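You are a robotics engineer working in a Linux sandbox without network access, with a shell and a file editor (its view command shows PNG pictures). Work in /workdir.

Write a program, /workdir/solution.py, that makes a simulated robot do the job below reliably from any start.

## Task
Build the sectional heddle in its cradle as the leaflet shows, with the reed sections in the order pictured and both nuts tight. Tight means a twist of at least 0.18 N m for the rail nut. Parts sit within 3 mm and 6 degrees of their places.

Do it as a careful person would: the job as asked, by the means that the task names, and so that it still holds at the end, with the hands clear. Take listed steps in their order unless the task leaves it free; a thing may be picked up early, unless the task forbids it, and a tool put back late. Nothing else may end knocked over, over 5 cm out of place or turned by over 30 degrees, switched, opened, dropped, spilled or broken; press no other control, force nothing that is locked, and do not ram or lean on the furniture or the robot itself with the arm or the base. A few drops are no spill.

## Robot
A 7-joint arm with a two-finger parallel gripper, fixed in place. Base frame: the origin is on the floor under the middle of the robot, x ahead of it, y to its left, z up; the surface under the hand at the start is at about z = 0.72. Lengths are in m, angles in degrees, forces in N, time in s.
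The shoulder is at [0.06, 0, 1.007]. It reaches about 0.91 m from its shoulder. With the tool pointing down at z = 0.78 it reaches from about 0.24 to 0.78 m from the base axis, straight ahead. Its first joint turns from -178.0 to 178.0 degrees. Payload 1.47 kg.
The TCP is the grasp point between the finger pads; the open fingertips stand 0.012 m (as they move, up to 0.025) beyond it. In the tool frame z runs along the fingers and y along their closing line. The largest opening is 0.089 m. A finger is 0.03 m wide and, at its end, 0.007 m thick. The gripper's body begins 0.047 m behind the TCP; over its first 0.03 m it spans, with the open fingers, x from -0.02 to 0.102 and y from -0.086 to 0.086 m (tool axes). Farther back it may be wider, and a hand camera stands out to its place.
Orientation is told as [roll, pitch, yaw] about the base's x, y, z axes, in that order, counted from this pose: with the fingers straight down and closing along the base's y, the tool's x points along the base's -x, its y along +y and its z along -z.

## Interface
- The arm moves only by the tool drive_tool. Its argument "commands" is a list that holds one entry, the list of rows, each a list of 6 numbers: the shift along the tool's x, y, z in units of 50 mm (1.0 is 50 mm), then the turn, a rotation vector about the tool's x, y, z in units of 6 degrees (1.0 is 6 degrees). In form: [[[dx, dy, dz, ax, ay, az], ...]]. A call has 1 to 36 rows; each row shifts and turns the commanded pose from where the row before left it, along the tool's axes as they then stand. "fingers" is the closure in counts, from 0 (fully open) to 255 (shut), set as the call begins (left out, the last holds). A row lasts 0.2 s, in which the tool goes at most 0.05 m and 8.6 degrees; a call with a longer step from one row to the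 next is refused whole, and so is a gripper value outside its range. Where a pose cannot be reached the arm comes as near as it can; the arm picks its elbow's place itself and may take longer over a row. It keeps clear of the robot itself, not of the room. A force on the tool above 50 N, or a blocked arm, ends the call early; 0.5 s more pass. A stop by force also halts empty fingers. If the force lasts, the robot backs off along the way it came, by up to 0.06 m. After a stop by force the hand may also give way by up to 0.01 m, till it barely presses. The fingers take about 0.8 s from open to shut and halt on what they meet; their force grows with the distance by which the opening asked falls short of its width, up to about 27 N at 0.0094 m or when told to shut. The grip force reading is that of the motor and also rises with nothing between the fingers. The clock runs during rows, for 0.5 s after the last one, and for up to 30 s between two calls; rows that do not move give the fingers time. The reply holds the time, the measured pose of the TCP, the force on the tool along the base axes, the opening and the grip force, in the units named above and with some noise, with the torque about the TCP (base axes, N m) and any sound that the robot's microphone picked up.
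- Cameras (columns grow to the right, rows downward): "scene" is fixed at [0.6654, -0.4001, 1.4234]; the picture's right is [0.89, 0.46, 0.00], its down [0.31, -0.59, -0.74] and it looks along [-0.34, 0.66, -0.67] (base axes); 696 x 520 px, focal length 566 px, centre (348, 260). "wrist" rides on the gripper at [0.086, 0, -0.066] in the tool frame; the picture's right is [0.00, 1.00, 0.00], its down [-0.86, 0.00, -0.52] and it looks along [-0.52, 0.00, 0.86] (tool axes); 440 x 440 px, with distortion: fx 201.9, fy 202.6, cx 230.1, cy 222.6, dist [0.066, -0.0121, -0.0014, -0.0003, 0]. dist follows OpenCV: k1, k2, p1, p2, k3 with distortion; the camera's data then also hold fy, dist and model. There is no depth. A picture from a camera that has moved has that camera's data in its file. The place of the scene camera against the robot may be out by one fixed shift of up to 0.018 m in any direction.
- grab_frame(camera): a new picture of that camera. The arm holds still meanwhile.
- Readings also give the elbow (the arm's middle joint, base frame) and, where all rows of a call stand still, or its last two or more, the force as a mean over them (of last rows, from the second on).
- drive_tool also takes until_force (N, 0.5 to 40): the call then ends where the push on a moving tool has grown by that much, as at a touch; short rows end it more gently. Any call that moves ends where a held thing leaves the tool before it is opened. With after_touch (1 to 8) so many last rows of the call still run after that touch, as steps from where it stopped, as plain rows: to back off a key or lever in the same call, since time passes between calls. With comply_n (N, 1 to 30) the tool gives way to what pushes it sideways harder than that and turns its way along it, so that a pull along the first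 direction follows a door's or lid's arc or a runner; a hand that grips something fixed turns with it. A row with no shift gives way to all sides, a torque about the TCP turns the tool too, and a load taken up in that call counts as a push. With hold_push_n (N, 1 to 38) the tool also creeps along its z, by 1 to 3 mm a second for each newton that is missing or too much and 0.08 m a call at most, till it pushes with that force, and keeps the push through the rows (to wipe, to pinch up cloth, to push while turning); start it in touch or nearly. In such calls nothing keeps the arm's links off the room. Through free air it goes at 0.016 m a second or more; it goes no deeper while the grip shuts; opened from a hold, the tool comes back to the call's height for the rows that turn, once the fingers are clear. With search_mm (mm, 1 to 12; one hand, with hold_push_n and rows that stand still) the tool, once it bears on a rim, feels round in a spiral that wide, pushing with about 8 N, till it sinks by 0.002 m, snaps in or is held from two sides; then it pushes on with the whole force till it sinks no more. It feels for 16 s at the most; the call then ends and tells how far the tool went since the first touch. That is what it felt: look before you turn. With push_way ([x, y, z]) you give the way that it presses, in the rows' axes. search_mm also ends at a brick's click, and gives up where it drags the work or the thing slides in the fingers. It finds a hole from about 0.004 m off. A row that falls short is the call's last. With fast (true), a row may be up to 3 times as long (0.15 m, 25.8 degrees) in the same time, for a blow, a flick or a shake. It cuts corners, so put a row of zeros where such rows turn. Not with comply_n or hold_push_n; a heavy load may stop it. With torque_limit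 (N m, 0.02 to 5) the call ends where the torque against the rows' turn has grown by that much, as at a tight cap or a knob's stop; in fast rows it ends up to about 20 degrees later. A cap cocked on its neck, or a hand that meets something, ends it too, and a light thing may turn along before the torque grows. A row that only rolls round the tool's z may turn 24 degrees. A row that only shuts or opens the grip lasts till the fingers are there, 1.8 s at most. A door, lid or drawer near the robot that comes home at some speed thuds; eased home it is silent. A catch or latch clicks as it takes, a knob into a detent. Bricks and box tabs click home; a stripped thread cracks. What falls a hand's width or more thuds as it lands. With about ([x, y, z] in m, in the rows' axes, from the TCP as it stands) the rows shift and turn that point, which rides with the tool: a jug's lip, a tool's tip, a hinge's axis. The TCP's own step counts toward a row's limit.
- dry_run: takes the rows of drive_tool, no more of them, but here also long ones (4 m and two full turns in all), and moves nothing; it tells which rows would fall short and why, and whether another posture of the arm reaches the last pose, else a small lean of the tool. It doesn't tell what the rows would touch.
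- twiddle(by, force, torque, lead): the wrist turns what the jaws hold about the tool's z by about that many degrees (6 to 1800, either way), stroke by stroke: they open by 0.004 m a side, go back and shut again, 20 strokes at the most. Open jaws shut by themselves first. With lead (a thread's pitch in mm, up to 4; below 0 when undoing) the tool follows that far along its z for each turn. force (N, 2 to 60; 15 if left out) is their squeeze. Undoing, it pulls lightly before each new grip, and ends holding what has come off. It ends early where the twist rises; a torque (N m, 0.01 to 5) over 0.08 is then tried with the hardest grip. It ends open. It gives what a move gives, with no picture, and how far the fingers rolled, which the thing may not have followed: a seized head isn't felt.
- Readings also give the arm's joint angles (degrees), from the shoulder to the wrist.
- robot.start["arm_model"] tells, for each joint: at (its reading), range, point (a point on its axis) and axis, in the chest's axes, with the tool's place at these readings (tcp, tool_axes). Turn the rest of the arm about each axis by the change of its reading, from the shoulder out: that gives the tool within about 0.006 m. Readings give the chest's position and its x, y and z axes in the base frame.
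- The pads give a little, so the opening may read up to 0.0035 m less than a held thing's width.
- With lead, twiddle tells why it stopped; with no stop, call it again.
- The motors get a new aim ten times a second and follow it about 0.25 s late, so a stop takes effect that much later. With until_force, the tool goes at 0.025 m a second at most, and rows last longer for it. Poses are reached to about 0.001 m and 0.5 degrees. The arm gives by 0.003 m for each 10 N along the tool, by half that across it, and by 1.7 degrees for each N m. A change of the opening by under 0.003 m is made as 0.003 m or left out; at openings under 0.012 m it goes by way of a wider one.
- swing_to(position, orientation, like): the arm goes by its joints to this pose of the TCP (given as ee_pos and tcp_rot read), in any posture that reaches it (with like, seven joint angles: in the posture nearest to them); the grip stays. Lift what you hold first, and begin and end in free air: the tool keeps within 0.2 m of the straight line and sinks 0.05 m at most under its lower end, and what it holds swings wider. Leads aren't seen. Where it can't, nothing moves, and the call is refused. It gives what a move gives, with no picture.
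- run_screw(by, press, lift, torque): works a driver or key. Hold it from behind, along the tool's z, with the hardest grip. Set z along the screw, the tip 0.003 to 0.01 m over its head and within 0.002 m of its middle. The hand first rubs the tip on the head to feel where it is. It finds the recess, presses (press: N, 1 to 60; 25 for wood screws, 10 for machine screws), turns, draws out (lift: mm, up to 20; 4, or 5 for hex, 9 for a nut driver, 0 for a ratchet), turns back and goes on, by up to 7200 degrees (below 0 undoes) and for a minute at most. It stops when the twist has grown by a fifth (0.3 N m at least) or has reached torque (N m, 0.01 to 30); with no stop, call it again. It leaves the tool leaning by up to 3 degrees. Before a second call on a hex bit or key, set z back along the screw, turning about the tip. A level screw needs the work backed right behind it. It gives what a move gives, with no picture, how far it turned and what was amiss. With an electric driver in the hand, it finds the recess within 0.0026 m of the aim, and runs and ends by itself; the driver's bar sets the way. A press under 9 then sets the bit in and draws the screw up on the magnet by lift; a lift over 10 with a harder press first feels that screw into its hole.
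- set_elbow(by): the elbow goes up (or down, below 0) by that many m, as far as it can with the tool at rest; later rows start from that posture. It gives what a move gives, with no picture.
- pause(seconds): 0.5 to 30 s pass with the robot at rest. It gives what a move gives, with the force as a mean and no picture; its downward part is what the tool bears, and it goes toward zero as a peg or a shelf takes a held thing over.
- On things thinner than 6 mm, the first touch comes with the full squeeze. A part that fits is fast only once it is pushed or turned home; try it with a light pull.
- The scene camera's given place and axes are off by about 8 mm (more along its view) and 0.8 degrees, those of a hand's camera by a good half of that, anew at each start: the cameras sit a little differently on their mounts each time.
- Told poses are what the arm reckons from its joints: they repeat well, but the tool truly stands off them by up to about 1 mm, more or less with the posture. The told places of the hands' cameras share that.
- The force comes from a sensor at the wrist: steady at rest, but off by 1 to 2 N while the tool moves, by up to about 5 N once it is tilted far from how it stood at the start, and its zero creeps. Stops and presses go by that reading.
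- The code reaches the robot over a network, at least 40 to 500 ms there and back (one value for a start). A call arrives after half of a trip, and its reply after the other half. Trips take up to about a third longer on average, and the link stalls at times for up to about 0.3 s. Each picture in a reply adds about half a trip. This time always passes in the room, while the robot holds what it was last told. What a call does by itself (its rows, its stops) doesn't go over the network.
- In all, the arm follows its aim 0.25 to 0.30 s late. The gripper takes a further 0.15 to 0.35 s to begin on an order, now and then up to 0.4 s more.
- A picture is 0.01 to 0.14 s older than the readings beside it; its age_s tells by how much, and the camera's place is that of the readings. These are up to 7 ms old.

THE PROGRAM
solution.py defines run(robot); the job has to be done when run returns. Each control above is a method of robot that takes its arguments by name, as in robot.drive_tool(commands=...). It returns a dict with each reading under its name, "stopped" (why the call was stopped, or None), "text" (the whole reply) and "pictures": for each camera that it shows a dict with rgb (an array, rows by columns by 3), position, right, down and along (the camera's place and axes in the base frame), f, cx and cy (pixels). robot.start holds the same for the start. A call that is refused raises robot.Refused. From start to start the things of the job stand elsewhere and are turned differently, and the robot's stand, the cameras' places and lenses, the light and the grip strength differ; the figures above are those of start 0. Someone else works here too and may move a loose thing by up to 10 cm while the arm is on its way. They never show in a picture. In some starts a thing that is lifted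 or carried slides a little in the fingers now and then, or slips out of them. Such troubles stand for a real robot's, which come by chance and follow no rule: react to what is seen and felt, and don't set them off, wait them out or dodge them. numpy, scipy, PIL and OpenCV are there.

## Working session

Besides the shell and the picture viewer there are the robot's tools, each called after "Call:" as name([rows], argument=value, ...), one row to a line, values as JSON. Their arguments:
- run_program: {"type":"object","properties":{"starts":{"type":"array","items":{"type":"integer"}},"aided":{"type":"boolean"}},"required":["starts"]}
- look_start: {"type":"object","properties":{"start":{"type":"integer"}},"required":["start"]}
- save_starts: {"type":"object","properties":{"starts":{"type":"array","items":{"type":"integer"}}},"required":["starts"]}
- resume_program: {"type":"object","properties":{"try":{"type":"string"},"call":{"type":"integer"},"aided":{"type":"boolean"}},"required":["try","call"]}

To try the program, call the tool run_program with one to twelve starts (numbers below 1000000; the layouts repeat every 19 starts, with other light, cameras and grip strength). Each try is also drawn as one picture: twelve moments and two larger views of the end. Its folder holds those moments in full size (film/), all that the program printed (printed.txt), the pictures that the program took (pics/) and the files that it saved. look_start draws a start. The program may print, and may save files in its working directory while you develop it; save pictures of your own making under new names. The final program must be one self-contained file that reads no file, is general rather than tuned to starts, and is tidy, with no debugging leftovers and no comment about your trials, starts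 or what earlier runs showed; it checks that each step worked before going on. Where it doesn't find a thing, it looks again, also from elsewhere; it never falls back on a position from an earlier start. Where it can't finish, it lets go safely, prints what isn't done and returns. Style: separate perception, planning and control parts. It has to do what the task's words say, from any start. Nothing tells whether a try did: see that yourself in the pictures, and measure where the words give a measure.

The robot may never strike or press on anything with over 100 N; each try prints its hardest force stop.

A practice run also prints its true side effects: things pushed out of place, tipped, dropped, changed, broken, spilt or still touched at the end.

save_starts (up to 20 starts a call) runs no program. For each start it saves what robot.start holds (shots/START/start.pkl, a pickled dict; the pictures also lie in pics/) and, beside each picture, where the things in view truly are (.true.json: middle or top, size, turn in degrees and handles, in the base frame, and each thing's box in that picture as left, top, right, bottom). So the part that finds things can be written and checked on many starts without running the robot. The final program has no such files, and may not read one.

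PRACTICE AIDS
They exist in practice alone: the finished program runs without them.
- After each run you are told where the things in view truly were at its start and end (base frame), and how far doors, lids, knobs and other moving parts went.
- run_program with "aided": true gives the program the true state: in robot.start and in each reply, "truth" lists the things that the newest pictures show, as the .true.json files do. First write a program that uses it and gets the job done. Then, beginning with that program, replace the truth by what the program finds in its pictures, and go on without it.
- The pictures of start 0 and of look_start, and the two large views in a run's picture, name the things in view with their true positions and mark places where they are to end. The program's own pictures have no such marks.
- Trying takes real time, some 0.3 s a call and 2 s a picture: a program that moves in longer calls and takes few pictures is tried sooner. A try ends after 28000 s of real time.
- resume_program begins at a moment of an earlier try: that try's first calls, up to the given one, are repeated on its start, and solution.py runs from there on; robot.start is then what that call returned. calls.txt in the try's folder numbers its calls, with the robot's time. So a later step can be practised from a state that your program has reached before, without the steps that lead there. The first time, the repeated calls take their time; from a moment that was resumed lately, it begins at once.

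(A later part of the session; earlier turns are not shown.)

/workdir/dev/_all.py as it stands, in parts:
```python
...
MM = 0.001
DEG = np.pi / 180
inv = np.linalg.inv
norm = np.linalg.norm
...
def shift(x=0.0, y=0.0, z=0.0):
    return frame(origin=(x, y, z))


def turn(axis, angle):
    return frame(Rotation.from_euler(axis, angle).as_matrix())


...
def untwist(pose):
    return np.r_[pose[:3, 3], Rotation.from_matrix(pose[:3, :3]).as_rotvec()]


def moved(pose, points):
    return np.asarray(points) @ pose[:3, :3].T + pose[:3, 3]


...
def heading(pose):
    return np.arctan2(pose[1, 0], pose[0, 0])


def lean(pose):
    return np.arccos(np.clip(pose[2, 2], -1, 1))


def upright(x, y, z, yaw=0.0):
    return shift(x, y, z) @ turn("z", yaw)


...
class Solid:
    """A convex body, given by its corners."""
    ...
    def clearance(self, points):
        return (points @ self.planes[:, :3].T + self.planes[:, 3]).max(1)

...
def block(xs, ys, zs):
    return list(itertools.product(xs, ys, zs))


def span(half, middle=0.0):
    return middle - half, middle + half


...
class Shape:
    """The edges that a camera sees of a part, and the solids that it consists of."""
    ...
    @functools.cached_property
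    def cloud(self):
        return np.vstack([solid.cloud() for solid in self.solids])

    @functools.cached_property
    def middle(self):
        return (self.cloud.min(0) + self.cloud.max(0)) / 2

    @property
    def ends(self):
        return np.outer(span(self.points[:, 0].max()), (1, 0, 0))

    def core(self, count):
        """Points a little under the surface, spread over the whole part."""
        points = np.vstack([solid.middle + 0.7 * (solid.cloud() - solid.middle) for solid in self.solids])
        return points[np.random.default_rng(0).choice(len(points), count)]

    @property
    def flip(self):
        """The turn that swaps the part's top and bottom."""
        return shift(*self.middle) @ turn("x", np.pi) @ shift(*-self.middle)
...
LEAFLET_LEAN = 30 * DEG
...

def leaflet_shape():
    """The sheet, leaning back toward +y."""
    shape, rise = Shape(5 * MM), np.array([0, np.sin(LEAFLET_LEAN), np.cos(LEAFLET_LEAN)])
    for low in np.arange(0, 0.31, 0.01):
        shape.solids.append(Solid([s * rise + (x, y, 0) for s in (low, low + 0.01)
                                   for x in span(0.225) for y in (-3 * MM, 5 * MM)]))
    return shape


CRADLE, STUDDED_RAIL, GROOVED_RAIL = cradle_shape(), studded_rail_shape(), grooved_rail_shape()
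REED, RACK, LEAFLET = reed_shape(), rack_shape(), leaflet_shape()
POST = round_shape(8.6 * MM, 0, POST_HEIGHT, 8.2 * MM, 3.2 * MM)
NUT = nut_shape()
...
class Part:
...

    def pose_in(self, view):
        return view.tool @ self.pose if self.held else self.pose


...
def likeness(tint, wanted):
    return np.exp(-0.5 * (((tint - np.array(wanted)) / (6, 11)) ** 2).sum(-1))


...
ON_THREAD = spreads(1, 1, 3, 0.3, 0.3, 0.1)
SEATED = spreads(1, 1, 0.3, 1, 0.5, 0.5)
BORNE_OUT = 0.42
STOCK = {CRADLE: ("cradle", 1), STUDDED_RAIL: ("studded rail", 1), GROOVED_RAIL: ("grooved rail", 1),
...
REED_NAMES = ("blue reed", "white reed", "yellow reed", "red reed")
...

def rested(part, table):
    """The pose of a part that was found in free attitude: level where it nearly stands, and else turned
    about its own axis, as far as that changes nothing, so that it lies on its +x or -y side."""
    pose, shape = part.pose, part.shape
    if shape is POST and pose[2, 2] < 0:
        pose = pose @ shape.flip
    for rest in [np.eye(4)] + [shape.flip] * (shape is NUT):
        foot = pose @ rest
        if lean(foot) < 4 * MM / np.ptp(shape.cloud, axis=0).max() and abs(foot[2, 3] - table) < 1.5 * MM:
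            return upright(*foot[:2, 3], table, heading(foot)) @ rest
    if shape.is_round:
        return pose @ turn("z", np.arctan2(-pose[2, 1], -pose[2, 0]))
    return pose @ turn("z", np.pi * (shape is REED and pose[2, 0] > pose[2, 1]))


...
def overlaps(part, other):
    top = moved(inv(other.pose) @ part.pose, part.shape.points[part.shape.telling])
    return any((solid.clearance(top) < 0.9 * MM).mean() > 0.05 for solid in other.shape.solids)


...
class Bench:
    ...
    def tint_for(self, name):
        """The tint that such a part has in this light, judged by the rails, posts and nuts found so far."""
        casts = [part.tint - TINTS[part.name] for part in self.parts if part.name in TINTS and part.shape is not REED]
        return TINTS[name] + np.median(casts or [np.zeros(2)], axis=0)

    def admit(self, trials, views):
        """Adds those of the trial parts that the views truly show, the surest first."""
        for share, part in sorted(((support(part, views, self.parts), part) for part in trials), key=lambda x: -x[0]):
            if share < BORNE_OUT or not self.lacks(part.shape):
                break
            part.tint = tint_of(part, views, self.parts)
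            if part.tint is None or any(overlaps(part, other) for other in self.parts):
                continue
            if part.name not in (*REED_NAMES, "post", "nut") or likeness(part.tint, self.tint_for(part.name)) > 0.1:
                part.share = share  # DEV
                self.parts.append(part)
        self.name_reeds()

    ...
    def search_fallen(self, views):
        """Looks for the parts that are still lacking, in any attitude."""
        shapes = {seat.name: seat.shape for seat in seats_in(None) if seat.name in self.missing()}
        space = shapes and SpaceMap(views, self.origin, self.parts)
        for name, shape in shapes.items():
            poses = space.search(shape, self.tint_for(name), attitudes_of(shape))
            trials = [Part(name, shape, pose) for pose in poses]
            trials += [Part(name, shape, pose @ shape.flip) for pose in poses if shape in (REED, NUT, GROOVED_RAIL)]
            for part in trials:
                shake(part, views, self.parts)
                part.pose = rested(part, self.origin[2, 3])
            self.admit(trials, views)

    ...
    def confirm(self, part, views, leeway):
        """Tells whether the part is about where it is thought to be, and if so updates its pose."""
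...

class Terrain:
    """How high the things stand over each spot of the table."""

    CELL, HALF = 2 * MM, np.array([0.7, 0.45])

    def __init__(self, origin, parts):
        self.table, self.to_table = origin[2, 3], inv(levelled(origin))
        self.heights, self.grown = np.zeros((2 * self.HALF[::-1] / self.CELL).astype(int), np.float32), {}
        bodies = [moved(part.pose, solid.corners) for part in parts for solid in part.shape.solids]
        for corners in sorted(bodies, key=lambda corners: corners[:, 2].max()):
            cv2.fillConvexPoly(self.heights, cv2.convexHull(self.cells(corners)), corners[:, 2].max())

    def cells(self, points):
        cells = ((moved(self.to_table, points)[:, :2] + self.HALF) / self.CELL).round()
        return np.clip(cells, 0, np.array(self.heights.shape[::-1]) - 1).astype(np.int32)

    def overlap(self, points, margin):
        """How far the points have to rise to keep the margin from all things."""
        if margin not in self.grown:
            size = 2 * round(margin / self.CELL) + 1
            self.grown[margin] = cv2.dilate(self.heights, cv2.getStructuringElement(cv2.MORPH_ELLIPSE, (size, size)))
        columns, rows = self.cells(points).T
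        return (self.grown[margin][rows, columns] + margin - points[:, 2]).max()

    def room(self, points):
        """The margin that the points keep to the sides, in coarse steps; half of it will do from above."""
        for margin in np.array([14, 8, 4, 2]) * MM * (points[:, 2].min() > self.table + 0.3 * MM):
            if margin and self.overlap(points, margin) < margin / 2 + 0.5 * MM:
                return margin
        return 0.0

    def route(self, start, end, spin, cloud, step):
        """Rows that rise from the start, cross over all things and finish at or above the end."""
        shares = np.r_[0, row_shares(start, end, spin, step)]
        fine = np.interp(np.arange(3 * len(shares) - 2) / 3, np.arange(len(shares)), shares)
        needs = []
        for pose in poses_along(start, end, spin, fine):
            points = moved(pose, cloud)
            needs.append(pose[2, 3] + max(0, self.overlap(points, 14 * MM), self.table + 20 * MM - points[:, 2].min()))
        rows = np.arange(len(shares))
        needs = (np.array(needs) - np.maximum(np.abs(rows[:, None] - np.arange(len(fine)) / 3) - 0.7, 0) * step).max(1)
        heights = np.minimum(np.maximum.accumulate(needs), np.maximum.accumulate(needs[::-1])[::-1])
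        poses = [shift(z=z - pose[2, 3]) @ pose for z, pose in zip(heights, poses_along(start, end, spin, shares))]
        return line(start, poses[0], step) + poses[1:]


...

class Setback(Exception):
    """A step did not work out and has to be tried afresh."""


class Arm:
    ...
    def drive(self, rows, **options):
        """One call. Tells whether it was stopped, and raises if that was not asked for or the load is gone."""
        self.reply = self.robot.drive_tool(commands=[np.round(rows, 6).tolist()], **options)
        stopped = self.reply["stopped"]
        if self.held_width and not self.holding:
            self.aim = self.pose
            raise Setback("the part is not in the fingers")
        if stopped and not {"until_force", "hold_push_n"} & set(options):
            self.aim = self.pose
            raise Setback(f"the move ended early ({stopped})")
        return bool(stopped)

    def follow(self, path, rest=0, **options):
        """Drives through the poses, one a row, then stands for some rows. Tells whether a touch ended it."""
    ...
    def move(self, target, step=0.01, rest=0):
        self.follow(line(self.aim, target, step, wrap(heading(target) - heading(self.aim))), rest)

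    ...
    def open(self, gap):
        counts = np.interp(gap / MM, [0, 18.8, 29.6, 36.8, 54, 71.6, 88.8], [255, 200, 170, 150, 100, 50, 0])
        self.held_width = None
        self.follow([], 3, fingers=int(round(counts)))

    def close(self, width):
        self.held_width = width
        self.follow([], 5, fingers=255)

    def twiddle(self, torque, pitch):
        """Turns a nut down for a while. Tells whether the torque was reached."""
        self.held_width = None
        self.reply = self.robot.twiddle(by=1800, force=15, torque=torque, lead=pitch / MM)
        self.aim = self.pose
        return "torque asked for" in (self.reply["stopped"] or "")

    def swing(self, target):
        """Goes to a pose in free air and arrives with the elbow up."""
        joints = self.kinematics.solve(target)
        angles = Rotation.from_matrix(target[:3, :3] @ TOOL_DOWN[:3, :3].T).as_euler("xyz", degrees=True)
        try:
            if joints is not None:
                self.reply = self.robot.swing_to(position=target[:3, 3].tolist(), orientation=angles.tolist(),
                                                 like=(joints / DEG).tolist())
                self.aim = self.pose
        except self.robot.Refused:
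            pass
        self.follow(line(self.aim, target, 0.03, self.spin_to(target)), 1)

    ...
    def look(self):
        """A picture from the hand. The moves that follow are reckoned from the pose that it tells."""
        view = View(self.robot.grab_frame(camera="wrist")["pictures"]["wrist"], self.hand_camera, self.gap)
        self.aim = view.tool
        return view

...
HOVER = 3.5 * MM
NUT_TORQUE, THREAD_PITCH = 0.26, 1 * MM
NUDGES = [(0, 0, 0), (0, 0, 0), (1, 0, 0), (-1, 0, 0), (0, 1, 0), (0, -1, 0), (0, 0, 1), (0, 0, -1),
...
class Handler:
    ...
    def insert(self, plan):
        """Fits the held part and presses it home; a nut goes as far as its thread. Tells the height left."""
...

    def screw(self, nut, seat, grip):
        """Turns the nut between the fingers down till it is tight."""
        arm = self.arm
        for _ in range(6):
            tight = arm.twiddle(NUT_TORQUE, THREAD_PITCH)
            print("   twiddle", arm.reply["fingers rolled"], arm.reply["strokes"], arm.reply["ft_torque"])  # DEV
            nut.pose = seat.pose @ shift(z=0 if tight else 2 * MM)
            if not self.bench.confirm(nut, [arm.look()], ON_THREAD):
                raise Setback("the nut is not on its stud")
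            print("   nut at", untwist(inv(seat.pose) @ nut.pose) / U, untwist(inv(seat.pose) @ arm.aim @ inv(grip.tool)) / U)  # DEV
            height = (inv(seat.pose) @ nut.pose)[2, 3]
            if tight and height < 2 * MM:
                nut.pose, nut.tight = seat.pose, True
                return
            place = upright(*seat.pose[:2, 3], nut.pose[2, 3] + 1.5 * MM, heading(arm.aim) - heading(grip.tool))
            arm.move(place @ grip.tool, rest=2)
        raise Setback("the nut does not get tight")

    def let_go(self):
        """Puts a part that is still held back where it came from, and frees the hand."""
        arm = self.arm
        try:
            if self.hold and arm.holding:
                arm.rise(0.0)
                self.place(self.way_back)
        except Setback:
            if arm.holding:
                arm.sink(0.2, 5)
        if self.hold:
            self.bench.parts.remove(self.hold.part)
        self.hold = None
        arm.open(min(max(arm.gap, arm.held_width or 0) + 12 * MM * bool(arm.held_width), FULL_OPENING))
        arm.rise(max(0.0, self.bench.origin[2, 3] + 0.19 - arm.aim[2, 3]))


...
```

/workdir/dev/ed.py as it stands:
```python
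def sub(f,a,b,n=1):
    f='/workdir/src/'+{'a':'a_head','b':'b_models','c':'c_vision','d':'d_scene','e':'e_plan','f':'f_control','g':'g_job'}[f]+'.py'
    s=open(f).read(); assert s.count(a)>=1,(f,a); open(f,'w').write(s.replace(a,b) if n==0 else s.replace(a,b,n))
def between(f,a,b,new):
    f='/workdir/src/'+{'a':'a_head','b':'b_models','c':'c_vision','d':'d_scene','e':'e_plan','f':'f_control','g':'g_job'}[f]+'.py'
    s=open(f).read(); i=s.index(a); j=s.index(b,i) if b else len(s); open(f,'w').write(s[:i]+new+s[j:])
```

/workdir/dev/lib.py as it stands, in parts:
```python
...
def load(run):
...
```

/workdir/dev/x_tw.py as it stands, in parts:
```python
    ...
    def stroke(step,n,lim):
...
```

```bash
cd /workdir && ls dev runs && cat dev/build.py dev/lib.py dev/ed.py dev/replay.py dev/x_rec.py dev/x_res.py dev/x_tw.py dev/brief.sh dev/show.sh
```

```text
dev:
P_013_start0_0.pkl
P_013_start0_1.pkl
P_013_start0_2.pkl
P_013_start0_3.pkl
P_013_start0_4.pkl
P_013_start3_0.pkl
P_013_start3_1.pkl
P_013_start3_2.pkl
P_013_start3_3.pkl
P_013_start3_4.pkl
P_013_start3_5.pkl
P_013_start5_0.pkl
P_013_start5_1.pkl
P_013_start5_2.pkl
P_013_start5_3.pkl
P_013_start5_4.pkl
P_013_start5_5.pkl
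P_013_start8_0.pkl
P_013_start8_1.pkl
P_013_start8_2.pkl
P_013_start8_3.pkl
P_013_start8_4.pkl
P_014_start2_0.pkl
P_014_start5_0.pkl
P_014_start7_0.pkl
P_014_start8_0.pkl
_all.py
ba0.py
base0.py
brief.sh
build.py
cases.py
dims.py
ed.py
leaf.py
lib.py
mont.py
rect0.py
replay.py
show.sh
t_col.py
t_corr.py
t_cradle.py
t_det.py
t_drop.py
t_fall.py
t_hand.py
t_hold.py
t_inh.py
t_leaf.py
t_mot.py
t_nut.py
t_nut2.py
t_off.py
t_plan.py
t_reach.py
t_reed.py
t_rp.py
t_slide.py
t_tint.py
t_v.py
vol.py
x_all.py
x_drop.py
x_railonly.py
x_rec.py
x_res.py
x_survey.py
x_tw.py

runs:
002_start9
003_start0
004_start0
005_start0
006_start0
007_start1
007_start12
007_start18
007_start3
008_start3
009_start3
010_start3
011_start12
011_start18
011_start2
012_start1
012_start2
012_start4
012_start5
012_start6
012_start7
013_start0
013_start3
013_start5
013_start8
014_start0
014_start2
014_start3
014_start5
014_start7
014_start8
015_start20
015_start22
015_start25
015_start27
015_start29
015_start30
015_start32
015_start33
015_start34
015_start35
016_start35
017_start35
import sys,glob
src=''.join(open(f).read() for f in sorted(glob.glob('/workdir/src/*.py')))
if not sys.argv[1:]: src=''.join(l for l in src.splitlines(True) if not l.rstrip().endswith('# DEV'))
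src=src.rstrip()+'\n'
for extra in sys.argv[1:]:
    src+='\n\n'+open(f'/workdir/dev/x_{extra}.py').read()
compile(src,'s','exec')
open('/workdir/solution.py','w').write(src)
print(len(src.splitlines()),'lines')
import sys,glob,pickle,json,os,time
sys.path.insert(0,'/workdir/dev')
from mont import mont
exec(compile(''.join(open(f).read() for f in sorted(glob.glob('/workdir/src/*.py'))),'/workdir/dev/_all.py','exec'))
open('/workdir/dev/_all.py','w').write(''.join(open(f).read() for f in sorted(glob.glob('/workdir/src/*.py'))))
np.set_printoptions(precision=2,suppress=True,linewidth=200)
def draw(view,parts,s=2,allparts=None,crop=None):
    im=cv2.resize(view.rgb,None,fx=s,fy=s,interpolation=cv2.INTER_CUBIC)
    for p in parts:
        for o in outlines(p,[view],allparts or parts):
            px,n,_=o.drawn();off,c=o.measure(1.)
            for q,f,k,w in zip(px,off,c,o.weights):
                col=(0,255,0) if abs(f)<.5 and k>2 else (0,200,255) if abs(f)<1 and k>2 else (255,0,255)
                cv2.circle(im,tuple(((q+.5)*s-.5).round().astype(int).tolist()),1 if s>2 else 0,col,-1)
    if crop is not None: im=im[crop[1]*s:crop[3]*s,crop[0]*s:crop[2]*s]
    return im
def pv(T): 
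    v=untwist(T);return np.r_[v[:3]*1000,v[3:]/DEG]
def truth(start):
    L=[]
    for c in ['scene','wrist']:
        L+=[((t['name'],tuple(t['centre'])),t) for t in json.load(open(f'/workdir/shots/{start}/pics/000_{c}.true.json'))['things']]
    return list(dict(L).values())
class Fake: pass
def load(run):
    L=pickle.load(open(f'/workdir/runs/{run}/log.pkl','rb'));r=Fake();r.start=L[0][2];arm=Arm(r);V={}
    for i,(n,k,rep) in enumerate(L):
        if isinstance(rep,str): continue
        if n=='grab_frame':
            c=k['camera'];V[i]=View(rep['pictures'][c],arm.hand_camera if c=='wrist' else arm.room_camera,arm.gap,arm.pose)
        elif 'ee_pos' in rep: arm.reply=rep
    return arm,L,V
def sub(f,a,b,n=1):
    f='/workdir/src/'+{'a':'a_head','b':'b_models','c':'c_vision','d':'d_scene','e':'e_plan','f':'f_control','g':'g_job'}[f]+'.py'
    s=open(f).read(); assert s.count(a)>=1,(f,a); open(f,'w').write(s.replace(a,b) if n==0 else s.replace(a,b,n))
def between(f,a,b,new):
    f='/workdir/src/'+{'a':'a_head','b':'b_models','c':'c_vision','d':'d_scene','e':'e_plan','f':'f_control','g':'g_job'}[f]+'.py'
    s=open(f).read(); i=s.index(a); j=s.index(b,i) if b else len(s); open(f,'w').write(s[:i]+new+s[j:])
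import pickle,sys,io,contextlib,copy,numpy as np,cv2,os
class Stop(BaseException): pass
class Replay:
    class Refused(Exception): pass
    def __init__(s,L,until,hook=None): s.L=L;s.i=0;s.start=L[0][2];s.until=until;s.log=[0];s.hook=hook
    def __getattr__(s,name):
        def call(**k):
            if s.hook: s.hook(s.i)
            s.i+=1;s.log.append(0)
            if s.i>s.until or s.i>=len(s.L): raise Stop
            n,kk,r=s.L[s.i]
            assert n==name,(s.i,n,name)
            if isinstance(r,str): raise s.Refused(r)
            return r
        return call
def replay(run,until,hook=None,src=None,quiet=True,patch=None):
    """runs the run's own solution on its log; returns (globals, builder)"""
    code=open(src or f'/workdir/runs/{run}/solution.py').read().split('import pickle as _pk')[0]
    G={'__name__':'sol'};exec(compile(code,src or f'/workdir/runs/{run}/solution.py','exec'),G)
    np.set_printoptions(precision=2,suppress=True,linewidth=220)
    L=pickle.load(open(f'/workdir/runs/{run}/log.pkl','rb'))
    r=Replay(L,until);G['REC']=r
    if patch: patch(G)
    b=G['Builder'](r)
    look=b.arm.look;b.views={}
    def look2(*a,**k):
        v=look(*a,**k);b.views[r.i]=v;return v
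    b.arm.look=look2
    r.hook=(lambda i:hook(i,b,G)) if hook else None
    try:
        with contextlib.redirect_stdout(io.StringIO() if quiet else sys.stdout): b.build()
    except Stop: pass
    return G,b
def draw(G,view,parts,s=2,allparts=None,crop=None):
    im=cv2.resize(view.rgb,None,fx=s,fy=s,interpolation=cv2.INTER_CUBIC)
    for p in parts:
        for o in G['outlines'](p,[view],allparts or parts):
            px,n,_=o.drawn();off,c=o.measure(1.)
            for q,f,k,w in zip(px,off,c,o.weights):
                col=(0,255,0) if abs(f)<.5 and k>2 else (0,200,255) if abs(f)<1 and k>2 else (255,0,255)
                cv2.circle(im,tuple(((q+.5)*s-.5).round().astype(int).tolist()),2 if s>5 else 1 if s>2 else 0,col,-1)
    if crop is not None: im=im[crop[1]*s:crop[3]*s,crop[0]*s:crop[2]*s]
    return im
import pickle as _pk, time as _time, traceback as _tb
np.set_printoptions(precision=2,suppress=True,linewidth=220)
class _Rec:
    def __init__(s,robot):
        s._r=robot; s.start=robot.start; s.Refused=robot.Refused; s.log=[('start',{},robot.start)]
    def __getattr__(s,name):
        f=getattr(s._r,name)
        def call(**k):
            try: r=f(**k)
            except s.Refused as e:
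                s.log.append((name,k,str(e))); print('   REFUSED',name,e); raise
            s.log.append((name,k,r))
            if r.get('stopped'): print('   [%d] %s stopped: %s F=%s'%(len(s.log)-1,name,r['stopped'],r.get('wrist_force')))
            return r
        return call
_run=run
def run(robot):
    rec=_Rec(robot); globals()['REC']=rec
    t=_time.process_time()
    import io,contextlib
    out=io.StringIO()
    try:
        with contextlib.redirect_stdout(out): _run(rec)
    except Exception: print(_tb.format_exc()[-600:]); out.write(_tb.format_exc())
    open('out.txt','w').write(out.getvalue())
    print(' | '.join(l[:90] for l in out.getvalue().splitlines() if l.startswith(('Setback','The hed','Not done','Fitted'))))
    print('cpu',_time.process_time()-t,'calls',len(rec.log))
    _pk.dump(rec.log,open('log.pkl','wb'))
_MODEL={'at': [75.61, 0.76, 1.64, 106.72, -0.03, 72.56, -102.82], 'range': [[-175.0, 175.0], [-116.0, 118.0], [-175.0, 175.0], [-3.0, 181.0], [-175.0, 175.0], [-95.0, 178.0], [-175.0, 175.0]], 'point': [[0.06, 0.0, 0.0], [0.06, 0.0, 0.0], [0.061, 0.0038, 0.293], [0.0725, 0.055, 0.2923], [0.1498, 0.3963, 0.2634], [0.1498, 0.3963, 0.2634], [0.1665, 0.4704, 0.1663]], 'axis': [[0.0, 0.0, 1.0], [-0.9686, 0.2485, 0.0], [0.0033, 0.0128, 0.9999], [-0.9754, 0.2207, 0.0004], [0.2104, 0.9304, -0.3003], [-0.9754, 0.2205, -0.0002], [0.0, -0.0006, -1.0]], 'slides': [False, False, False, False, False, False, False], 'tcp': [0.1665, 0.4703, 0.0165], 'tool_axes': [[-1.0, -0.0015, 0.0], [-0.0015, 1.0, -0.0006], [0.0, -0.0006, -1.0]]}
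_run0=run
class _Res:
    def __init__(s,robot):
        s._r=robot;s.Refused=robot.Refused
        s.start=dict(robot.pause(seconds=0.5));s.start['arm_model']=_MODEL;s.start['pictures']=robot.grab_frame(camera='scene')['pictures']
    def __getattr__(s,n): return getattr(s._r,n)
def run(robot): _run0(_Res(robot))
def run(robot):
    def yaw():
        r=robot.grab_frame(camera='wrist');t=[x for x in r.get('truth',[]) if 'nut' in x['name'] and x['centre'][2]>.8]
        return [x['yaw'] for x in t]
    robot.drive_tool(commands=[[[0,0,0,0,0,-3]]*10])
    print(yaw())
    def stroke(step,n,lim):
        a=robot.drive_tool(commands=[[[0]*6]*5],fingers=255)
        o={'torque_limit':lim} if lim else {}
        r=robot.drive_tool(commands=[[[0,0,0,0,0,step/6]]*n],**o)
        d=(a['tcp_rot'][2]-r['tcp_rot'][2]+180)%360-180
        robot.drive_tool(commands=[[[0]*6]*3],fingers=150)
        k=int(abs(d)/20)+1
        robot.drive_tool(commands=[[[0,0,0,0,0,-d/6/k]]*k])
        print(step,n,lim,'turned %.1f'%d,'tz',a['ft_torque'][2],r['ft_torque'][2],a['grip_force'],(r['stopped'] or '')[:30],yaw(),r['ee_pos'])
    stroke(6,12,.1)
    for l in (.06,.08,.1,.12,.14,.16,.17,.18,.19,.2,.21,.22): stroke(2,30,l)
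    for l in (.16,.18,.2,.22,.24): stroke(8,10,l)
    for l in (.18,.2,.22,.24): stroke(20,5,l)
    for f,t in (60,.2),(60,.26),(15,.2),(15,.26),(60,.26):
        r=robot.twiddle(by=200,force=f,torque=t,lead=1);print(f,t,r['fingers rolled'],r['strokes'],yaw(),r['ee_pos'])
#!/bin/bash
# condensed log up to the n-th setback
/workdir/dev/show.sh $1 | awk -v N=${2:-9} '/^Setback/{n++} n<N || (n==N && /^Setback/)' | python3 -c "
import sys,re
out=''
for l in sys.stdin:
    l=l.rstrip();s=l.strip();w=s.split()
    if not w: continue
    if not l.startswith(' '):
        out+='\n'+(l[:100] if not l.startswith('[(') else 'stock '+' '.join(re.findall(r'\'(\w)\w* reed\', [-\d]+, [-\d]+, [-\d]+, ([\d.]+)',l).__repr__().replace('\'','').replace(',','').split()))
    elif w[0]=='miss': out+='.'
    elif w[0]=='hold':
        if 'SLID' in s: out+=' SLID'+re.search(r'\[.*?\]',s).group(0)
    elif w[0]=='left': out+=' L'+re.search(r'\[.*?\]',s).group(0).replace('[ ','[').split(']')[0].split()[2].join('[]')
    elif w[0]=='confirm':
        v=float(re.search(r' ([\d.]+) \[',s).group(1))
        if v<.55: out+=' c(%s %.2f)'%(w[1],v)
    elif w[0]=='shows': out+=' shows '+re.search(r' ([\d.]+) \[',s).group(1)
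    elif 'TOUCH' in s: out+=' T'+w[0]
    elif w[0] in('closed',): pass
    elif w[0]=='grip': out+=' g%s/%s/%s'%tuple(w[1:4])
    else: out+=' {'+s[:140]+'}'
print(out)
"
#!/bin/bash
sed 's/drive_tool stopped: stopped in row \([0-9]*\): the force on the tool changed by as much as was asked; the commanded pose now lies on the row.s line, as far along as the tool got/TOUCH \1/; s/  */ /g' /workdir/runs/$1/out.txt
```

```bash
cd /workdir && cat dev/t_fall.py dev/t_plan.py dev/t_rp.py dev/cases.py dev/x_drop.py; ls runs/015_start35 runs/015_start35/pics | head -30
```

```text
from cases import *
def fallen_cases(runs):
  for run in runs:
    for k,c in enumerate(cases(run)):
        t=c['truth']
        if not t or t['tilt']==0: continue
        pose,d=pickle.load(open(f'/workdir/dev/P_{run}_{k}.pkl','rb'))
        if d>6: continue
        b=c['bench'];p=Part(c['name'],shape_of(c['name']),pose);p.pose=rested(p,b.origin[2,3]);b.parts.append(p)
        kin=Kinematics(pickle.load(open(f'/workdir/shots/{run.split("start")[1]}/start.pkl','rb')))
        yield run,k,b,p,Planner(kin,b)
def say(pl,plan):
    o=inv(pl.bench.origin);out=''
    for T in plan.part.pose@plan.grip.tool,plan.seat.pose@plan.turned@plan.grip.tool:
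        j=pl.kinematics.solve(T);t=pl.terrain(plan.part)
        out+=' (%d,%d) lean %d cam %+d roll %d room %d j5,6=%d,%d;'%(*(o@T)[:2,3]/MM,np.arccos(-T[2,2])/DEG,np.sign(T[2,0]),np.arcsin(T[2,1])/DEG,t.room(moved(T,plan.grip.cloud))/MM,*j[4:6]/DEG)
    return out+' w%d/%d z%d %s'%(plan.grip.width/MM,plan.grip.opening/MM,moved(plan.grip.tool,plan.grip.pads)[2]/MM,'UP' if lean(plan.seat.pose)<.1 else 'lying')
if __name__=='__main__':
  for run,k,b,p,pl in fallen_cases(sys.argv[1:]):
    for step in range(3):
        t0=time.time();plan=pl.righting(p,hand_pose(b.origin))
        print(run[4:],k,p.name,'%.0fs'%(time.time()-t0),say(pl,plan) if plan else ('none; usable',len(list(pl.usable(fallen_grips_for(p.shape),p.pose,pl.terrain(p))))),flush=True)
        if not plan or lean(plan.seat.pose)<.1: break
        p.pose=plan.seat.pose@plan.turned;p.pose=rested(p,b.origin[2,3])
from lib import *
def bench_of(st):
    T=truth(st); g=lambda n:[t for t in T if t['name']==n]
    P=lambda t:upright(*t['centre'][:2],.72,t['yaw']*DEG)
    ps=g('end post');c=facing_robot(upright(*np.mean([p['centre'][:2] for p in ps],0),.72,ps[0]['yaw']*DEG))@shift(y=-.03) if len(ps)==2 else facing_robot(P(g('heddle cradle')[0])); b=Bench(c)
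    b.parts=[Part('cradle',CRADLE,c),Part('leaflet',LEAFLET,c@shift(y=.143))]
    b.parts+=[Part('studded rail',STUDDED_RAIL,P(t)) for t in g('studded rail')]+[Part('grooved rail',GROOVED_RAIL,P(t)) for t in g('grooved rail')]
    b.parts+=[Part('nut',NUT,P(t)) for t in g('rail nut')]
    for s,cols in((-1,'yellow red blue white'),(1,'blue yellow red white')):
        b.parts+=[Part('rack',RACK,c@shift(s*.265,-.0224)),Part('post',POST,c@shift(s*.37,.03))]
        b.parts+=[Part(k+' reed',REED,c@shift(s*.265,-.0224+y,.003)) for k,y in zip(cols.split(),SLOT_YS)]
    return b
if __name__=='__main__':
  for st in map(int,sys.argv[1:] or range(19)):
    b=bench_of(st);k=Kinematics(pickle.load(open(f'/workdir/shots/{st}/start.pkl','rb')));pl=Planner(k,b);hand=hand_pose(b.origin@shift(z=.2))
    out=[];t=time.time()
    def do(plan,tag):
        global hand
        if plan.part.shape is POST: b.parts.append(Part('peg',PEG,plan.part.pose))
        out.append('%s%s/%d/%d'%(tag,'' if not plan.grip.tilt else '*%d'%round(plan.grip.tilt/DEG),round(heading(inv(b.origin)@plan.part.pose@plan.grip.tool)/DEG/15)*15%360,round(heading(plan.turned@plan.grip.tool)/DEG)%360))
        plan.part.pose=plan.seat.pose@plan.turned;hand=plan.part.pose@plan.grip.tool
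    for i in range(12):
        seat=b.seats()[i]
        for nut in b.loose('nut'):
            plan=pl.awkward(nut.pose,nut) and pl.relocation(nut,hand)
            if plan: do(plan,'MOVE%s->%s'%((moved(inv(b.origin),nut.pose[:3,3])[:2]*1000).round(),plan.seat.on_base[:2,3]*1000))
        for part in sorted(b.loose(seat.name),key=lambda p:distance(p.pose,seat.pose)):
            plan=pl.fitting(part,seat,hand)
            if plan: do(plan,seat.name[0]); break
        else: out.append('FAIL '+seat.name+str(len(b.loose(seat.name))))
    print(st,round(time.time()-t),' '.join(out),flush=True)
from replay import *
run=sys.argv[1];crop=[int(a) for a in sys.argv[2].split(',')];idx=[int(a) for a in sys.argv[3:]];ims=[]
L=pickle.load(open(f"/workdir/runs/{run}/log.pkl","rb"));idx=[next(j for j in range(i,len(L)) if L[j][0]=="grab_frame") for i in idx];del L
s=max(1,min(int(1500/min(len(idx),4)/(crop[2]-crop[0])),int(1100/(crop[3]-crop[1]))))
def hook(i,b,G):
    if i in idx:
        ims.append(draw(G,b.views[i],b.bench.parts,s,crop=crop))
        if b.handler and b.handler.hold: print(i,b.handler.hold.part.name,G["untwist"](b.handler.hold.part.pose@G['TOOL_DOWN'])/G['spreads'](1,1,1,1,1,1),file=sys.stderr)
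replay(run,max(idx),hook)
while len(ims)>4 and len(ims)%4: ims.append(ims[0]*0)
cv2.imwrite('/workdir/v/v.png',np.vstack([np.hstack(ims[k:k+4]) for k in range(0,len(ims),4)])[...,::-1])
from lib import *
SH={'reed':REED,'post':POST,'nut':NUT,'cradle':CRADLE,'rack':RACK,'leaflet':LEAFLET,'peg':PEG,'studded rail':STUDDED_RAIL,'grooved rail':GROOVED_RAIL}
def shape_of(n): return SH.get(n) or SH[n.split()[-1]]
KEY={'post':'end post','nut':'rail nut'}
def cases(run):
    arm,L,V=load(run);C=pickle.load(open(f'/workdir/runs/{run}/cases.pkl','rb'));out=[]
    for c in C:
        arm.hand_camera.error=c['error'];b=Bench(c['origin'])
        for n,p,t in c['parts']:
            q=Part(n,shape_of(n),p);q.tint=t;b.parts.append(q)
        views=[V[i] for i in range(c['first'],c['last']) if i in V]
        T={}
        for i in range(c['first'],c['last']):
            for t in L[i][2].get('truth',[]) if isinstance(L[i][2],dict) else []:
                if KEY.get(c['name'],c['name']) in t['name']: T[tuple(np.round(t['centre'],2))]=t
        old=[o['truth'] for o in out if o['truth']]
        same=[moved(p.pose,p.shape.cloud.mean(0)) for p in b.parts if p.name==c['name']]+[np.array(o['centre']) for o in old]
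        T=[t for t in T.values() if all(norm(np.array(t['centre'])-s)>.02 for s in same)]
        out.append(dict(run=run,name=c['name'],at=c['at'],bench=b,views=views,truth=T[0] if T else None))
    return out
RUNS=[f'013_start{s}' for s in (0,3,5,8)]+[f'014_start{s}' for s in (0,2,5,7,8)]
def close_views(c,n=2,half=.085):
    p=np.array(c['truth']['centre']);ok=[]
    for v in c['views']:
        px=v.project(p[None])[0];d=norm(v.pose[:3,3]-p)
        if v.inside(px,50) and px[1]<330 and not v.hidden(p[None]+(0,0,.01),c['bench'].parts)[0]: ok.append((d,v,px))
    ok.sort(key=lambda x:x[0]);return ok[:n]
def crop(im,px,r,s=1,out=300):
    M=np.array([[1,0,-(px[0]-r)*s],[0,1,-(px[1]-r)*s]],float)*out/(2*r*s)
    return cv2.warpAffine(im,M,(out,out),flags=cv2.INTER_CUBIC)
if __name__=='__main__':
    ims=[];lab=[]
    for run in RUNS[:4]:
        for k,c in enumerate(cases(run)):
            t=c['truth'];o=inv(c['bench'].origin)
            if not t: print(run,k,c['name'],'no truth');continue
            print(run,k,c['name'],'at',moved(o,c['at'][:3,3])/MM,'->',moved(o,t['centre'])/MM,t['tilt'],t['foot_top_z'])
            if 'reed' in c['name']:
                cv=close_views(c)
                for d,v,px in (cv+cv)[:2]: ims.append(crop(v.rgb,px,.085*202/d));lab.append(f'{run[-1]}.{k}')
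    mont(ims,'/workdir/v/v.png',6,1,lab)
import pickle as _pk2
def run(robot):
    rng=np.random.default_rng(int(abs(sum(robot.start['ee_pos']))*1e4))
    b=Builder(robot);b.find_cradle();b.survey(0);h=b.handler;arm=b.arm;cases=[]
    def drop(seat):
        for part in sorted(b.bench.loose(seat.name),key=lambda p:distance(p.pose,seat.pose)):
            plan=b.planner.fitting(part,seat,arm.aim)
            if plan: break
        else: return
        try:
            h.pick(part,plan.grip)
            target=plan.tool_at(plan.aside@shift(z=seat.guided+14*MM))
            cloud=np.vstack([hand_cloud(round(arm.gap+MM,3)),moved(part.pose,part.shape.cloud)+(0,0,5*MM)])
            path=b.planner.terrain().route(arm.aim,target,arm.spin_to(target),cloud,.025)
            k=int(rng.uniform(.05,.8)*len(path));arm.follow(path[:k]);arm.held_width=None
            at=path[min(k+2,len(path)-1)]@part.pose
            arm.follow(path[k:k+5],2,fingers=int(np.interp(plan.grip.width/MM+5,[0,18.8,29.6,36.8],[255,200,170,150])))
        except Setback: at=arm.aim@part.pose if part.held else part.pose
        b.bench.parts.remove(part);h.hold=None;arm.held_width=None;arm.rise(max(0,.92-arm.aim[2,3]))
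        arm.open(.06)
        a=len(REC.log);h.tour(survey_poses(b.bench.origin,len(cases)+1))
        cases.append(dict(name=part.name,at=at,first=a,last=len(REC.log),error=arm.hand_camera.error,origin=b.bench.origin,parts=[(p.name,p.pose,p.tint) for p in b.bench.parts]))
        _pk2.dump(cases,open('cases.pkl','wb'))
    if RAIL_ONLY: return drop(b.bench.seats()[0])
    b.fill(b.bench.seats()[0])
    chosen=set(rng.choice(6,3,replace=False)+1)
    for i in range(1,11):
        seat=b.bench.seats()[i]
        if i in chosen or i in(7,10) or (i==9 and rng.random()<.5): drop(seat)
        elif i<7:
            try: b.fill(seat)
            except Setback: h.let_go()
runs/015_start35:
calls.txt
film
film.png
log.pkl
out.txt
pics
printed.txt
solution.py

runs/015_start35/pics:
000_scene.json
000_scene.png
000_wrist.json
000_wrist.png
006_wrist.json
006_wrist.png
009_wrist.json
009_wrist.png
011_wrist.json
011_wrist.png
014_wrist.json
014_wrist.png
016_wrist.json
016_wrist.png
019_wrist.json
019_wrist.png
022_wrist.json
022_wrist.png
026_wrist.json
```

```bash
cd /workdir && cat runs/017_start35/printed.txt | head -50; python3 - <<'E'
import pickle
for run in ['017_start35','015_start35','015_start33']:
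    try: L=pickle.load(open(f'runs/{run}/log.pkl','rb'))
    except Exception as e: print(e); continue
    seen=set()
    for n,k,r in L:
        if isinstance(r,dict) and r.get('stopped'):
            s=(n,r['stopped'][:200])
            if s not in seen and 'force on the tool changed' not in s[1]: seen.add(s);print(run,s,r['joint angles'][-1])
E
```

```text
cpu 0.550503497 calls 123
017_start35 ('drive_tool', 'stopped in row 10: the torque grew by the amount asked; the commanded pose is now the measured one') 22.7
017_start35 ('drive_tool', 'stopped in row 6: the torque grew by the amount asked; the commanded pose is now the measured one') 16.0
017_start35 ('drive_tool', 'stopped in row 4: the torque grew by the amount asked; the commanded pose is now the measured one') 12.6
017_start35 ('drive_tool', 'stopped in row 3: the torque grew by the amount asked; the commanded pose is now the measured one') 7.8
017_start35 ('drive_tool', 'stopped in row 7: the torque grew by the amount asked; the commanded pose is now the measured one') 16.8
017_start35 ('twiddle', 'the twist at the wrist rose to the torque asked for') 32.4
015_start35 ('twiddle', 'it turns too hard, or the strokes slip, at about 0.22 N m') 16.9
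015_start35 ('twiddle', 'it turns too hard, or the strokes slip, at about 0.24 N m') 18.5
015_start35 ('twiddle', 'it turns too hard, or the strokes slip, at about 0.21 N m') 29.5
015_start35 ('twiddle', 'it turns too hard, or the strokes slip, at about 0.25 N m') 14.1
015_start33 ('twiddle', 'the twist at the wrist rose to the torque asked for') 26.1
```

```bash
cd /workdir && cat runs/017_start35/out.txt | cut -c1-150 | grep -v '^   \[' | head -50; grep -n 'twiddle\|nut at' runs/015_start3[235]/out.txt | cut -c1-200 | head -30
```

```text
[-173.0]
6 12 0.1 turned 72.0 tz 0.01 -0.01 22.2  [115.0] [0.3439, 0.5191, 0.8818]
2 30 0.06 turned 17.4 tz 0.0 0.01 22.2 stopped in row 10: the torque  [98.0] [0.3443, 0.5193, 0.8821]
2 30 0.08 turned 10.4 tz 0.02 -0.03 22.1 stopped in row 6: the torque g [88.0] [0.3443, 0.5194, 0.8821]
2 30 0.1 turned 6.9 tz -0.07 -0.09 22.1 stopped in row 4: the torque g [81.0] [0.3442, 0.5195, 0.8823]
2 30 0.12 turned 1.9 tz 0.02 -0.13 21.7 stopped in row 3: the torque g [82.0] [0.3442, 0.5196, 0.8825]
2 30 0.14 turned 2.4 tz 0.04 -0.11 22.7 stopped in row 3: the torque g [83.0] [0.3443, 0.5196, 0.8824]
2 30 0.16 turned 59.8 tz -0.01 0.08 22.0  [78.0] [0.3446, 0.5192, 0.8822]
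2 30 0.17 turned 10.1 tz 0.03 -0.09 21.7 stopped in row 6: the torque g [78.0] [0.3443, 0.5194, 0.882]
2 30 0.18 turned 12.1 tz 0.02 -0.06 22.0 stopped in row 7: the torque g [78.0] [0.3436, 0.5189, 0.8823]
2 30 0.19 turned 59.7 tz -0.03 0.14 21.7  [77.0] [0.3438, 0.5193, 0.8825]
2 30 0.2 turned 59.9 tz 0.04 0.15 21.7  [76.0] [0.344, 0.5191, 0.8818]
2 30 0.21 turned 59.6 tz -0.05 0.19 22.1  [75.0] [0.3436, 0.5193, 0.8823]
2 30 0.22 turned 59.7 tz -0.03 0.18 21.7  [74.0] [0.3434, 0.5191, 0.8822]
8 10 0.16 turned 12.1 tz 0.0 -0.13 21.6 stopped in row 3: the torque g [74.0] [0.3436, 0.5186, 0.8825]
8 10 0.18 turned 15.6 tz 0.02 -0.11 22.3 stopped in row 3: the torque g [74.0] [0.3435, 0.5188, 0.8827]
8 10 0.2 turned 79.7 tz 0.02 0.11 21.2  [74.0] [0.3435, 0.5191, 0.8827]
8 10 0.22 turned 80.0 tz 0.02 0.08 22.2  [74.0] [0.3434, 0.519, 0.8826]
8 10 0.24 turned 79.8 tz -0.07 0.09 21.9  [73.0] [0.3438, 0.519, 0.8821]
20 5 0.18 turned 16.9 tz 0.0 -0.13 22.3 stopped in row 3: the torque g [77.0] [0.3435, 0.5188, 0.8824]
20 5 0.2 turned 99.9 tz -0.07 0.08 21.9  [75.0] [0.3435, 0.5191, 0.8825]
20 5 0.22 turned 99.9 tz -0.04 0.07 22.1  [75.0] [0.3437, 0.5189, 0.882]
20 5 0.24 turned 100.0 tz -0.05 0.08 21.6  [75.0] [0.3433, 0.519, 0.8821]
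60 0.2 200.0 3 [74.0] [0.3437, 0.5189, 0.8826]
60 0.26 200.0 3 [74.0] [0.3424, 0.5192, 0.8824]
15 0.2 127.0 5 [73.0] [0.3416, 0.5185, 0.882]
15 0.26 200.0 3 [72.0] [0.3421, 0.5187, 0.8815]
60 0.26 200.0 3 [71.0] [0.3414, 0.5191, 0.8809]
runs/015_start32/out.txt:286:   twiddle 950.0 6 [-0.02, -0.04, -0.01]
runs/015_start32/out.txt:288:   nut at [-1.1  -1.1   2.57  0.1   0.03 -0.  ] [  -0.51   -2.04    6.01   -3.21    1.34 -140.31]
runs/015_start32/out.txt:289:   twiddle 890.0 6 [0.06, -0.04, -0.01]
runs/015_start32/out.txt:291:   nut at [-1.53 -0.35 -0.36 -0.   -0.06 -0.  ] [  -0.73   -1.29    1.83   -0.48   -0.37 -130.9 ]
runs/015_start32/out.txt:292:   [356] twiddle stopped: it turns too hard, or the strokes slip, at about 0.21 N m F=[-0.1, -0.5, 0.1]
runs/015_start32/out.txt:293:   twiddle 388.0 5 [0.09, -0.03, -0.01]
runs/015_start32/out.txt:295:   nut at [-0.77 -0.46  0.75  0.01 -0.02  0.  ] [-1.11 -0.66 -0.13 -0.01 -0.18  8.93]
runs/015_start32/out.txt:296:   [359] twiddle stopped: it turns too hard, or the strokes slip, at about 0.24 N m F=[-0.3, -0.4, 0.1]
runs/015_start32/out.txt:297:   twiddle 143.0 4 [0.06, -0.05, -0.01]
runs/015_start32/out.txt:299:   nut at [ 0.08 -2.   -1.88  0.13  0.06  0.  ] [-0.87 -0.95  1.99 -0.01 -0.14 34.08]
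runs/015_start32/out.txt:300:   twiddle 589.0 10 [0.12, 0.0, -0.02]
runs/015_start32/out.txt:302:   nut at [-0.13 -0.44  0.89  0.02 -0.02 -0.  ] [ -0.4    0.09  -2.34  -0.35  -0.04 -14.58]
runs/015_start32/out.txt:303:   [365] twiddle stopped: it turns too hard, or the strokes slip, at about 0.20 N m F=[0.4, -0.9, -0.3]
runs/015_start32/out.txt:304:   twiddle 303.0 7 [0.14, 0.04, -0.02]
runs/015_start32/out.txt:306:   nut at [-0.37 -0.25  1.27  0.03 -0.02  0.  ] [-0.82 -0.14  1.89 -0.44 -0.02 16.24]
runs/015_start32/out.txt:322:   twiddle 950.0 6 [0.11, -0.06, -0.02]
runs/015_start32/out.txt:324:   nut at [-0.98 -0.32 -0.77  0.    0.    0.  ] [  0.17  -1.38   1.16   0.42  -0.23 130.93]
runs/015_start32/out.txt:325:   twiddle 900.0 6 [0.09, -0.03, -0.02]
runs/015_start32/out.txt:327:   nut at [-0.77 -0.24 -0.61 -0.    0.    0.  ] [  0.52  -1.1   -0.97   0.44   0.29 131.54]
runs/015_start32/out.txt:328:   twiddle 900.0 6 [0.14, -0.02, -0.02]
runs/015_start32/out.txt:330:   nut at [-0.68 -0.4  -0.47  0.01 -0.02 -0.  ] [  0.37   0.17  -0.95   0.67   0.13 132.26]
runs/015_start32/out.txt:331:   twiddle 720.0 5 [0.08, -0.05, -0.02]
runs/015_start32/out.txt:333:   nut at [-0.6  -0.34 -0.55  0.01  0.01  0.  ] [ -0.27  -0.89  -0.09  -0.22   0.28 132.94]
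runs/015_start32/out.txt:334:   twiddle 676.0 8 [0.12, 0.05, -0.02]
runs/015_start32/out.txt:336:   nut at [-0.7  -0.81  0.49  0.02 -0.05  0.  ] [ -0.64  -0.63   1.38   0.21   0.47 176.67]
runs/015_start32/out.txt:337:   twiddle 940.0 6 [0.09, 0.07, -0.02]
runs/015_start32/out.txt:339:   nut at [-0.84 -0.56  0.07  0.03 -0.02 -0.  ] [  0.75  -0.89  -0.59  -0.03   0.35 137.67]
runs/015_start33/out.txt:271:   twiddle 1120.0 7 [-0.05, -0.1, 0.01]
runs/015_start33/out.txt:273:   nut at [-0.65  0.06  2.89 -0.03 -0.02  0.  ] [ -1.67   0.55   1.99  -1.96  -0.67 139.82]
runs/015_start33/out.txt:274:   twiddle 900.0 6 [-0.03, -0.08, 0.02]
```

```bash
cd /workdir && cp -r src src_v2 && cat > /tmp/e1.py <<'E'
import sys;sys.path.insert(0,'/workdir/dev')
from ed import *
sub('f','{"until_force", "hold_push_n"}','{"until_force", "hold_push_n", "torque_limit"}')
between('f','    def twiddle(self','    def swing(','''    def twiddle(self, torque, pitch):
        """Turns a nut down its thread for a while, stroke by stroke."""
        self.held_width = None
        self.reply = self.robot.twiddle(by=1800, force=15, torque=torque, lead=pitch / MM)
        self.aim = self.pose

    def roll(self, angle, rows, **options):
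        return self.follow([self.aim @ turn("z", angle * (k + 1) / rows) for k in range(rows)], **options)

    def wring(self, width, torque):
        """One slow clockwise stroke with the hardest grip. Tells whether the torque was reached."""
        back = -(STROKE / 2 + self.reply["joint angles"][6] * DEG)
        self.roll(back, 1 + int(abs(back) / (20 * DEG)), rest=2)
        self.close(width)
        reached = self.roll(STROKE, 36, torque_limit=torque)
        self.open(width + 12 * MM)
        return reached

''')
sub('f','''class Setback(Exception):''','''STROKE = 110 * DEG


class Setback(Exception):''')
sub('f','NUT_TORQUE, THREAD_PITCH = 0.26, 1 * MM','TIGHT_TORQUE, AMPLE_TORQUE, THREAD_PITCH = 0.18, 0.23, 1 * MM')
between('f','    def screw(self','    def let_go(','''    def wring_tight(self, grip):
        """Tells whether the nut is felt to be tight. Weak fingers slip short of the ample torque, but each
        further stroke still adds to the margin."""
        if not any(self.arm.wring(grip.width, TIGHT_TORQUE) for _ in range(6)):
            return False
        for _ in range(8):
            if self.arm.wring(grip.width, AMPLE_TORQUE):
                break
        return True

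    def screw(self, nut, seat, grip):
        """Turns the nut between the fingers down till it is tight."""
        arm = self.arm
        for _ in range(6):
            arm.twiddle(AMPLE_TORQUE, THREAD_PITCH)
            print("   twiddle", arm.reply["fingers rolled"], arm.reply["strokes"])  # DEV
            nut.pose = seat.pose @ shift(z=1.5 * MM)
            if not self.bench.confirm(nut, [arm.look()], ON_THREAD):
                raise Setback("the nut is not on its stud")
            print("   nut at", untwist(inv(seat.pose) @ nut.pose) / U, untwist(inv(seat.pose) @ arm.aim @ inv(grip.tool)) / U)  # DEV
            height = max(0.0, (inv(seat.pose) @ nut.pose)[2, 3])
            nut.pose = seat.pose @ shift(z=height)
            place = upright(*nut.pose[:3, 3], heading(arm.aim) - heading(grip.tool))
            arm.move(shift(z=1.5 * MM) @ place @ grip.tool, rest=2)
            if height < 1.5 * MM and self.wring_tight(grip):
                nut.pose, nut.tight = seat.pose, True
                return
        raise Setback("the nut does not get tight")

''')
sub('d','''            if part.tint is None or any(overlaps(part, other) for other in self.parts):
                continue
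            if part.name not in (*REED_NAMES, "post", "nut") or likeness(part.tint, self.tint_for(part.name)) > 0.1:
''','''            if part.tint is None or any(overlaps(part, other) for other in self.parts):
                continue
            doubtful = share < SURE and part.name in (*REED_NAMES, "post", "nut")
            if not doubtful or likeness(part.tint, self.tint_for(part.name)) > 0.1:
''')
sub('d','BORNE_OUT = 0.42','BORNE_OUT, SURE = 0.42, 0.65')
sub('d','''    top = moved(inv(other.pose) @ part.pose, part.shape.points[part.shape.telling])
    return any((solid.clearance(top) < 0.9 * MM).mean() > 0.05 for solid in other.shape.solids)''','''    if part.shape is other.shape and norm(part.centre - other.centre) < 7 * MM:
        return True
    top = moved(inv(other.pose) @ part.pose, part.shape.points[part.shape.telling])
    return any((solid.clearance(top) < 0.9 * MM).mean() > 0.05 for solid in other.shape.solids)''')
sub('b','''    def pose_in(self, view):''','''    @property
    def centre(self):
        return moved(self.pose, self.shape.middle)

    def pose_in(self, view):''')
between('b','def leaflet_shape','CRADLE, STUDDED_RAIL, GROOVED_RAIL =','''def leaflet_shape():
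    """The sheet, leaning back toward +y."""
    shape, rise = Shape(5 * MM), 0.32 * np.array([0, np.sin(LEAFLET_LEAN), np.cos(LEAFLET_LEAN)])
    foot = np.array(block(span(0.225), (-3 * MM, 5 * MM), [0]))
    shape.solids.append(Solid(np.vstack([foot, foot + rise])))
    return shape


''')
between('e','class Terrain:','    def route(','''class Terrain:
    """How high the things stand over each spot of the table, in the table's own axes."""

    CELL, HALF = 1.5 * MM, np.array([0.7, 0.45])

    def __init__(self, origin, parts):
        self.to_table, self.grown = inv(origin), {}
        self.heights = np.full((2 * self.HALF[::-1] / self.CELL).astype(int), -1, np.float32)
        for part in parts:
            for solid in part.shape.solids:
                self._add(self.to_table @ part.pose, solid)

    def _add(self, pose, solid):
        corners, planes = moved(pose, solid.corners), solid.planes @ inv(pose)
        cells = self.cells(corners)
        mask = np.zeros(np.ptp(cells, axis=0)[::-1] + 1, np.uint8)
        cells = np.argwhere(cv2.fillConvexPoly(mask, cv2.convexHull(cells - cells.min(0)), 1))[:, ::-1] + cells.min(0)
        roofs = planes[planes[:, 2] > 0.15]
        tops = (-((cells * self.CELL - self.HALF) @ roofs[:, :2].T + roofs[:, 3]) / roofs[:, 2]).min(1)
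        np.maximum.at(self.heights, (cells[:, 1], cells[:, 0]), np.minimum(tops, corners[:, 2].max()))

    def cells(self, points):
        cells = ((points[:, :2] + self.HALF) / self.CELL).round()
        return np.clip(cells, 0, np.array(self.heights.shape[::-1]) - 1).astype(np.int32)

    def height(self, points):
        """How far the lowest of the points is above the table."""
        return moved(self.to_table, points)[:, 2].min()

    def overlap(self, points, margin):
        """How far the points have to rise to keep the margin from all things."""
        if margin not in self.grown:
            size = 2 * round(margin / self.CELL) + 1
            self.grown[margin] = cv2.dilate(self.heights, cv2.getStructuringElement(cv2.MORPH_ELLIPSE, (size, size)))
        points = moved(self.to_table, points)
        columns, rows = self.cells(points).T
        return (self.grown[margin][rows, columns] + margin - points[:, 2]).max()

    def room(self, points):
        """The margin that the points keep to the sides, in coarse steps; half of it will do from above."""
        for margin in np.array([14, 8, 4, 2]) * MM * (self.height(points) > 0.3 * MM):
            if margin and self.overlap(points, margin) < margin / 2 + 0.5 * MM:
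                return margin
        return 0.0

''')
sub('e','self.table + 20 * MM - points[:, 2].min()','20 * MM - self.height(points)')
between('d','def rested(part','    if shape.is_round:\n        return pose @ turn("z", np.arctan2','''def rested(part, table):
    """The pose of a part that was found in free attitude: level where it nearly stands, and else turned
    about its own axis, as far as that changes nothing, so that it lies on its +x or -y side."""
    pose, shape = part.pose, part.shape
    if shape is POST and pose[2, 2] < 0:
        pose = pose @ shape.flip
    for rest in [np.eye(4)] + [shape.flip] * (shape is NUT):
        foot = inv(table) @ pose @ rest
        if lean(foot) < 4 * MM / np.ptp(shape.cloud, axis=0).max() and abs(foot[2, 3]) < 1.5 * MM:
            return table @ upright(*foot[:2, 3], 0, heading(foot)) @ rest
''')
sub('d','rested(part, self.origin[2, 3])','rested(part, self.origin)')
E
python3 /tmp/e1.py && sed -i 's/b.origin\[2,3\]/b.origin/g' dev/t_fall.py && cd dev && (time python3 t_plan.py 0 3 8 15 2>&1 | cut -c1-250)
```

```text
0 6 s/180/180 b/180/180 w/180/180 y/180/180 y/180/180 w/180/180 b/180/180 p/180/180 p/180/180 g/195/180 n/180/180 n/135/180
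3 6 s/180/180 b/180/180 w/180/180 y/180/180 y/180/180 w/180/180 b/180/180 p/180/180 p/180/180 g/180/180 n/180/180 n/180/180
8 6 s/180/180 b/180/180 w/180/180 y/180/180 y/180/180 w/180/180 b/180/180 p/180/180 p/180/180 g/0/0 n/0/0 n/0/0
15 5 s/180/180 b/180/180 w/180/180 y/180/180 y/180/180 w*14/180/180 b/180/180 p*8/180/180 p/180/180 g/180/180 n/180/180 n/180/180
real	0m23.320s
user	0m23.277s
sys	0m0.148s
```

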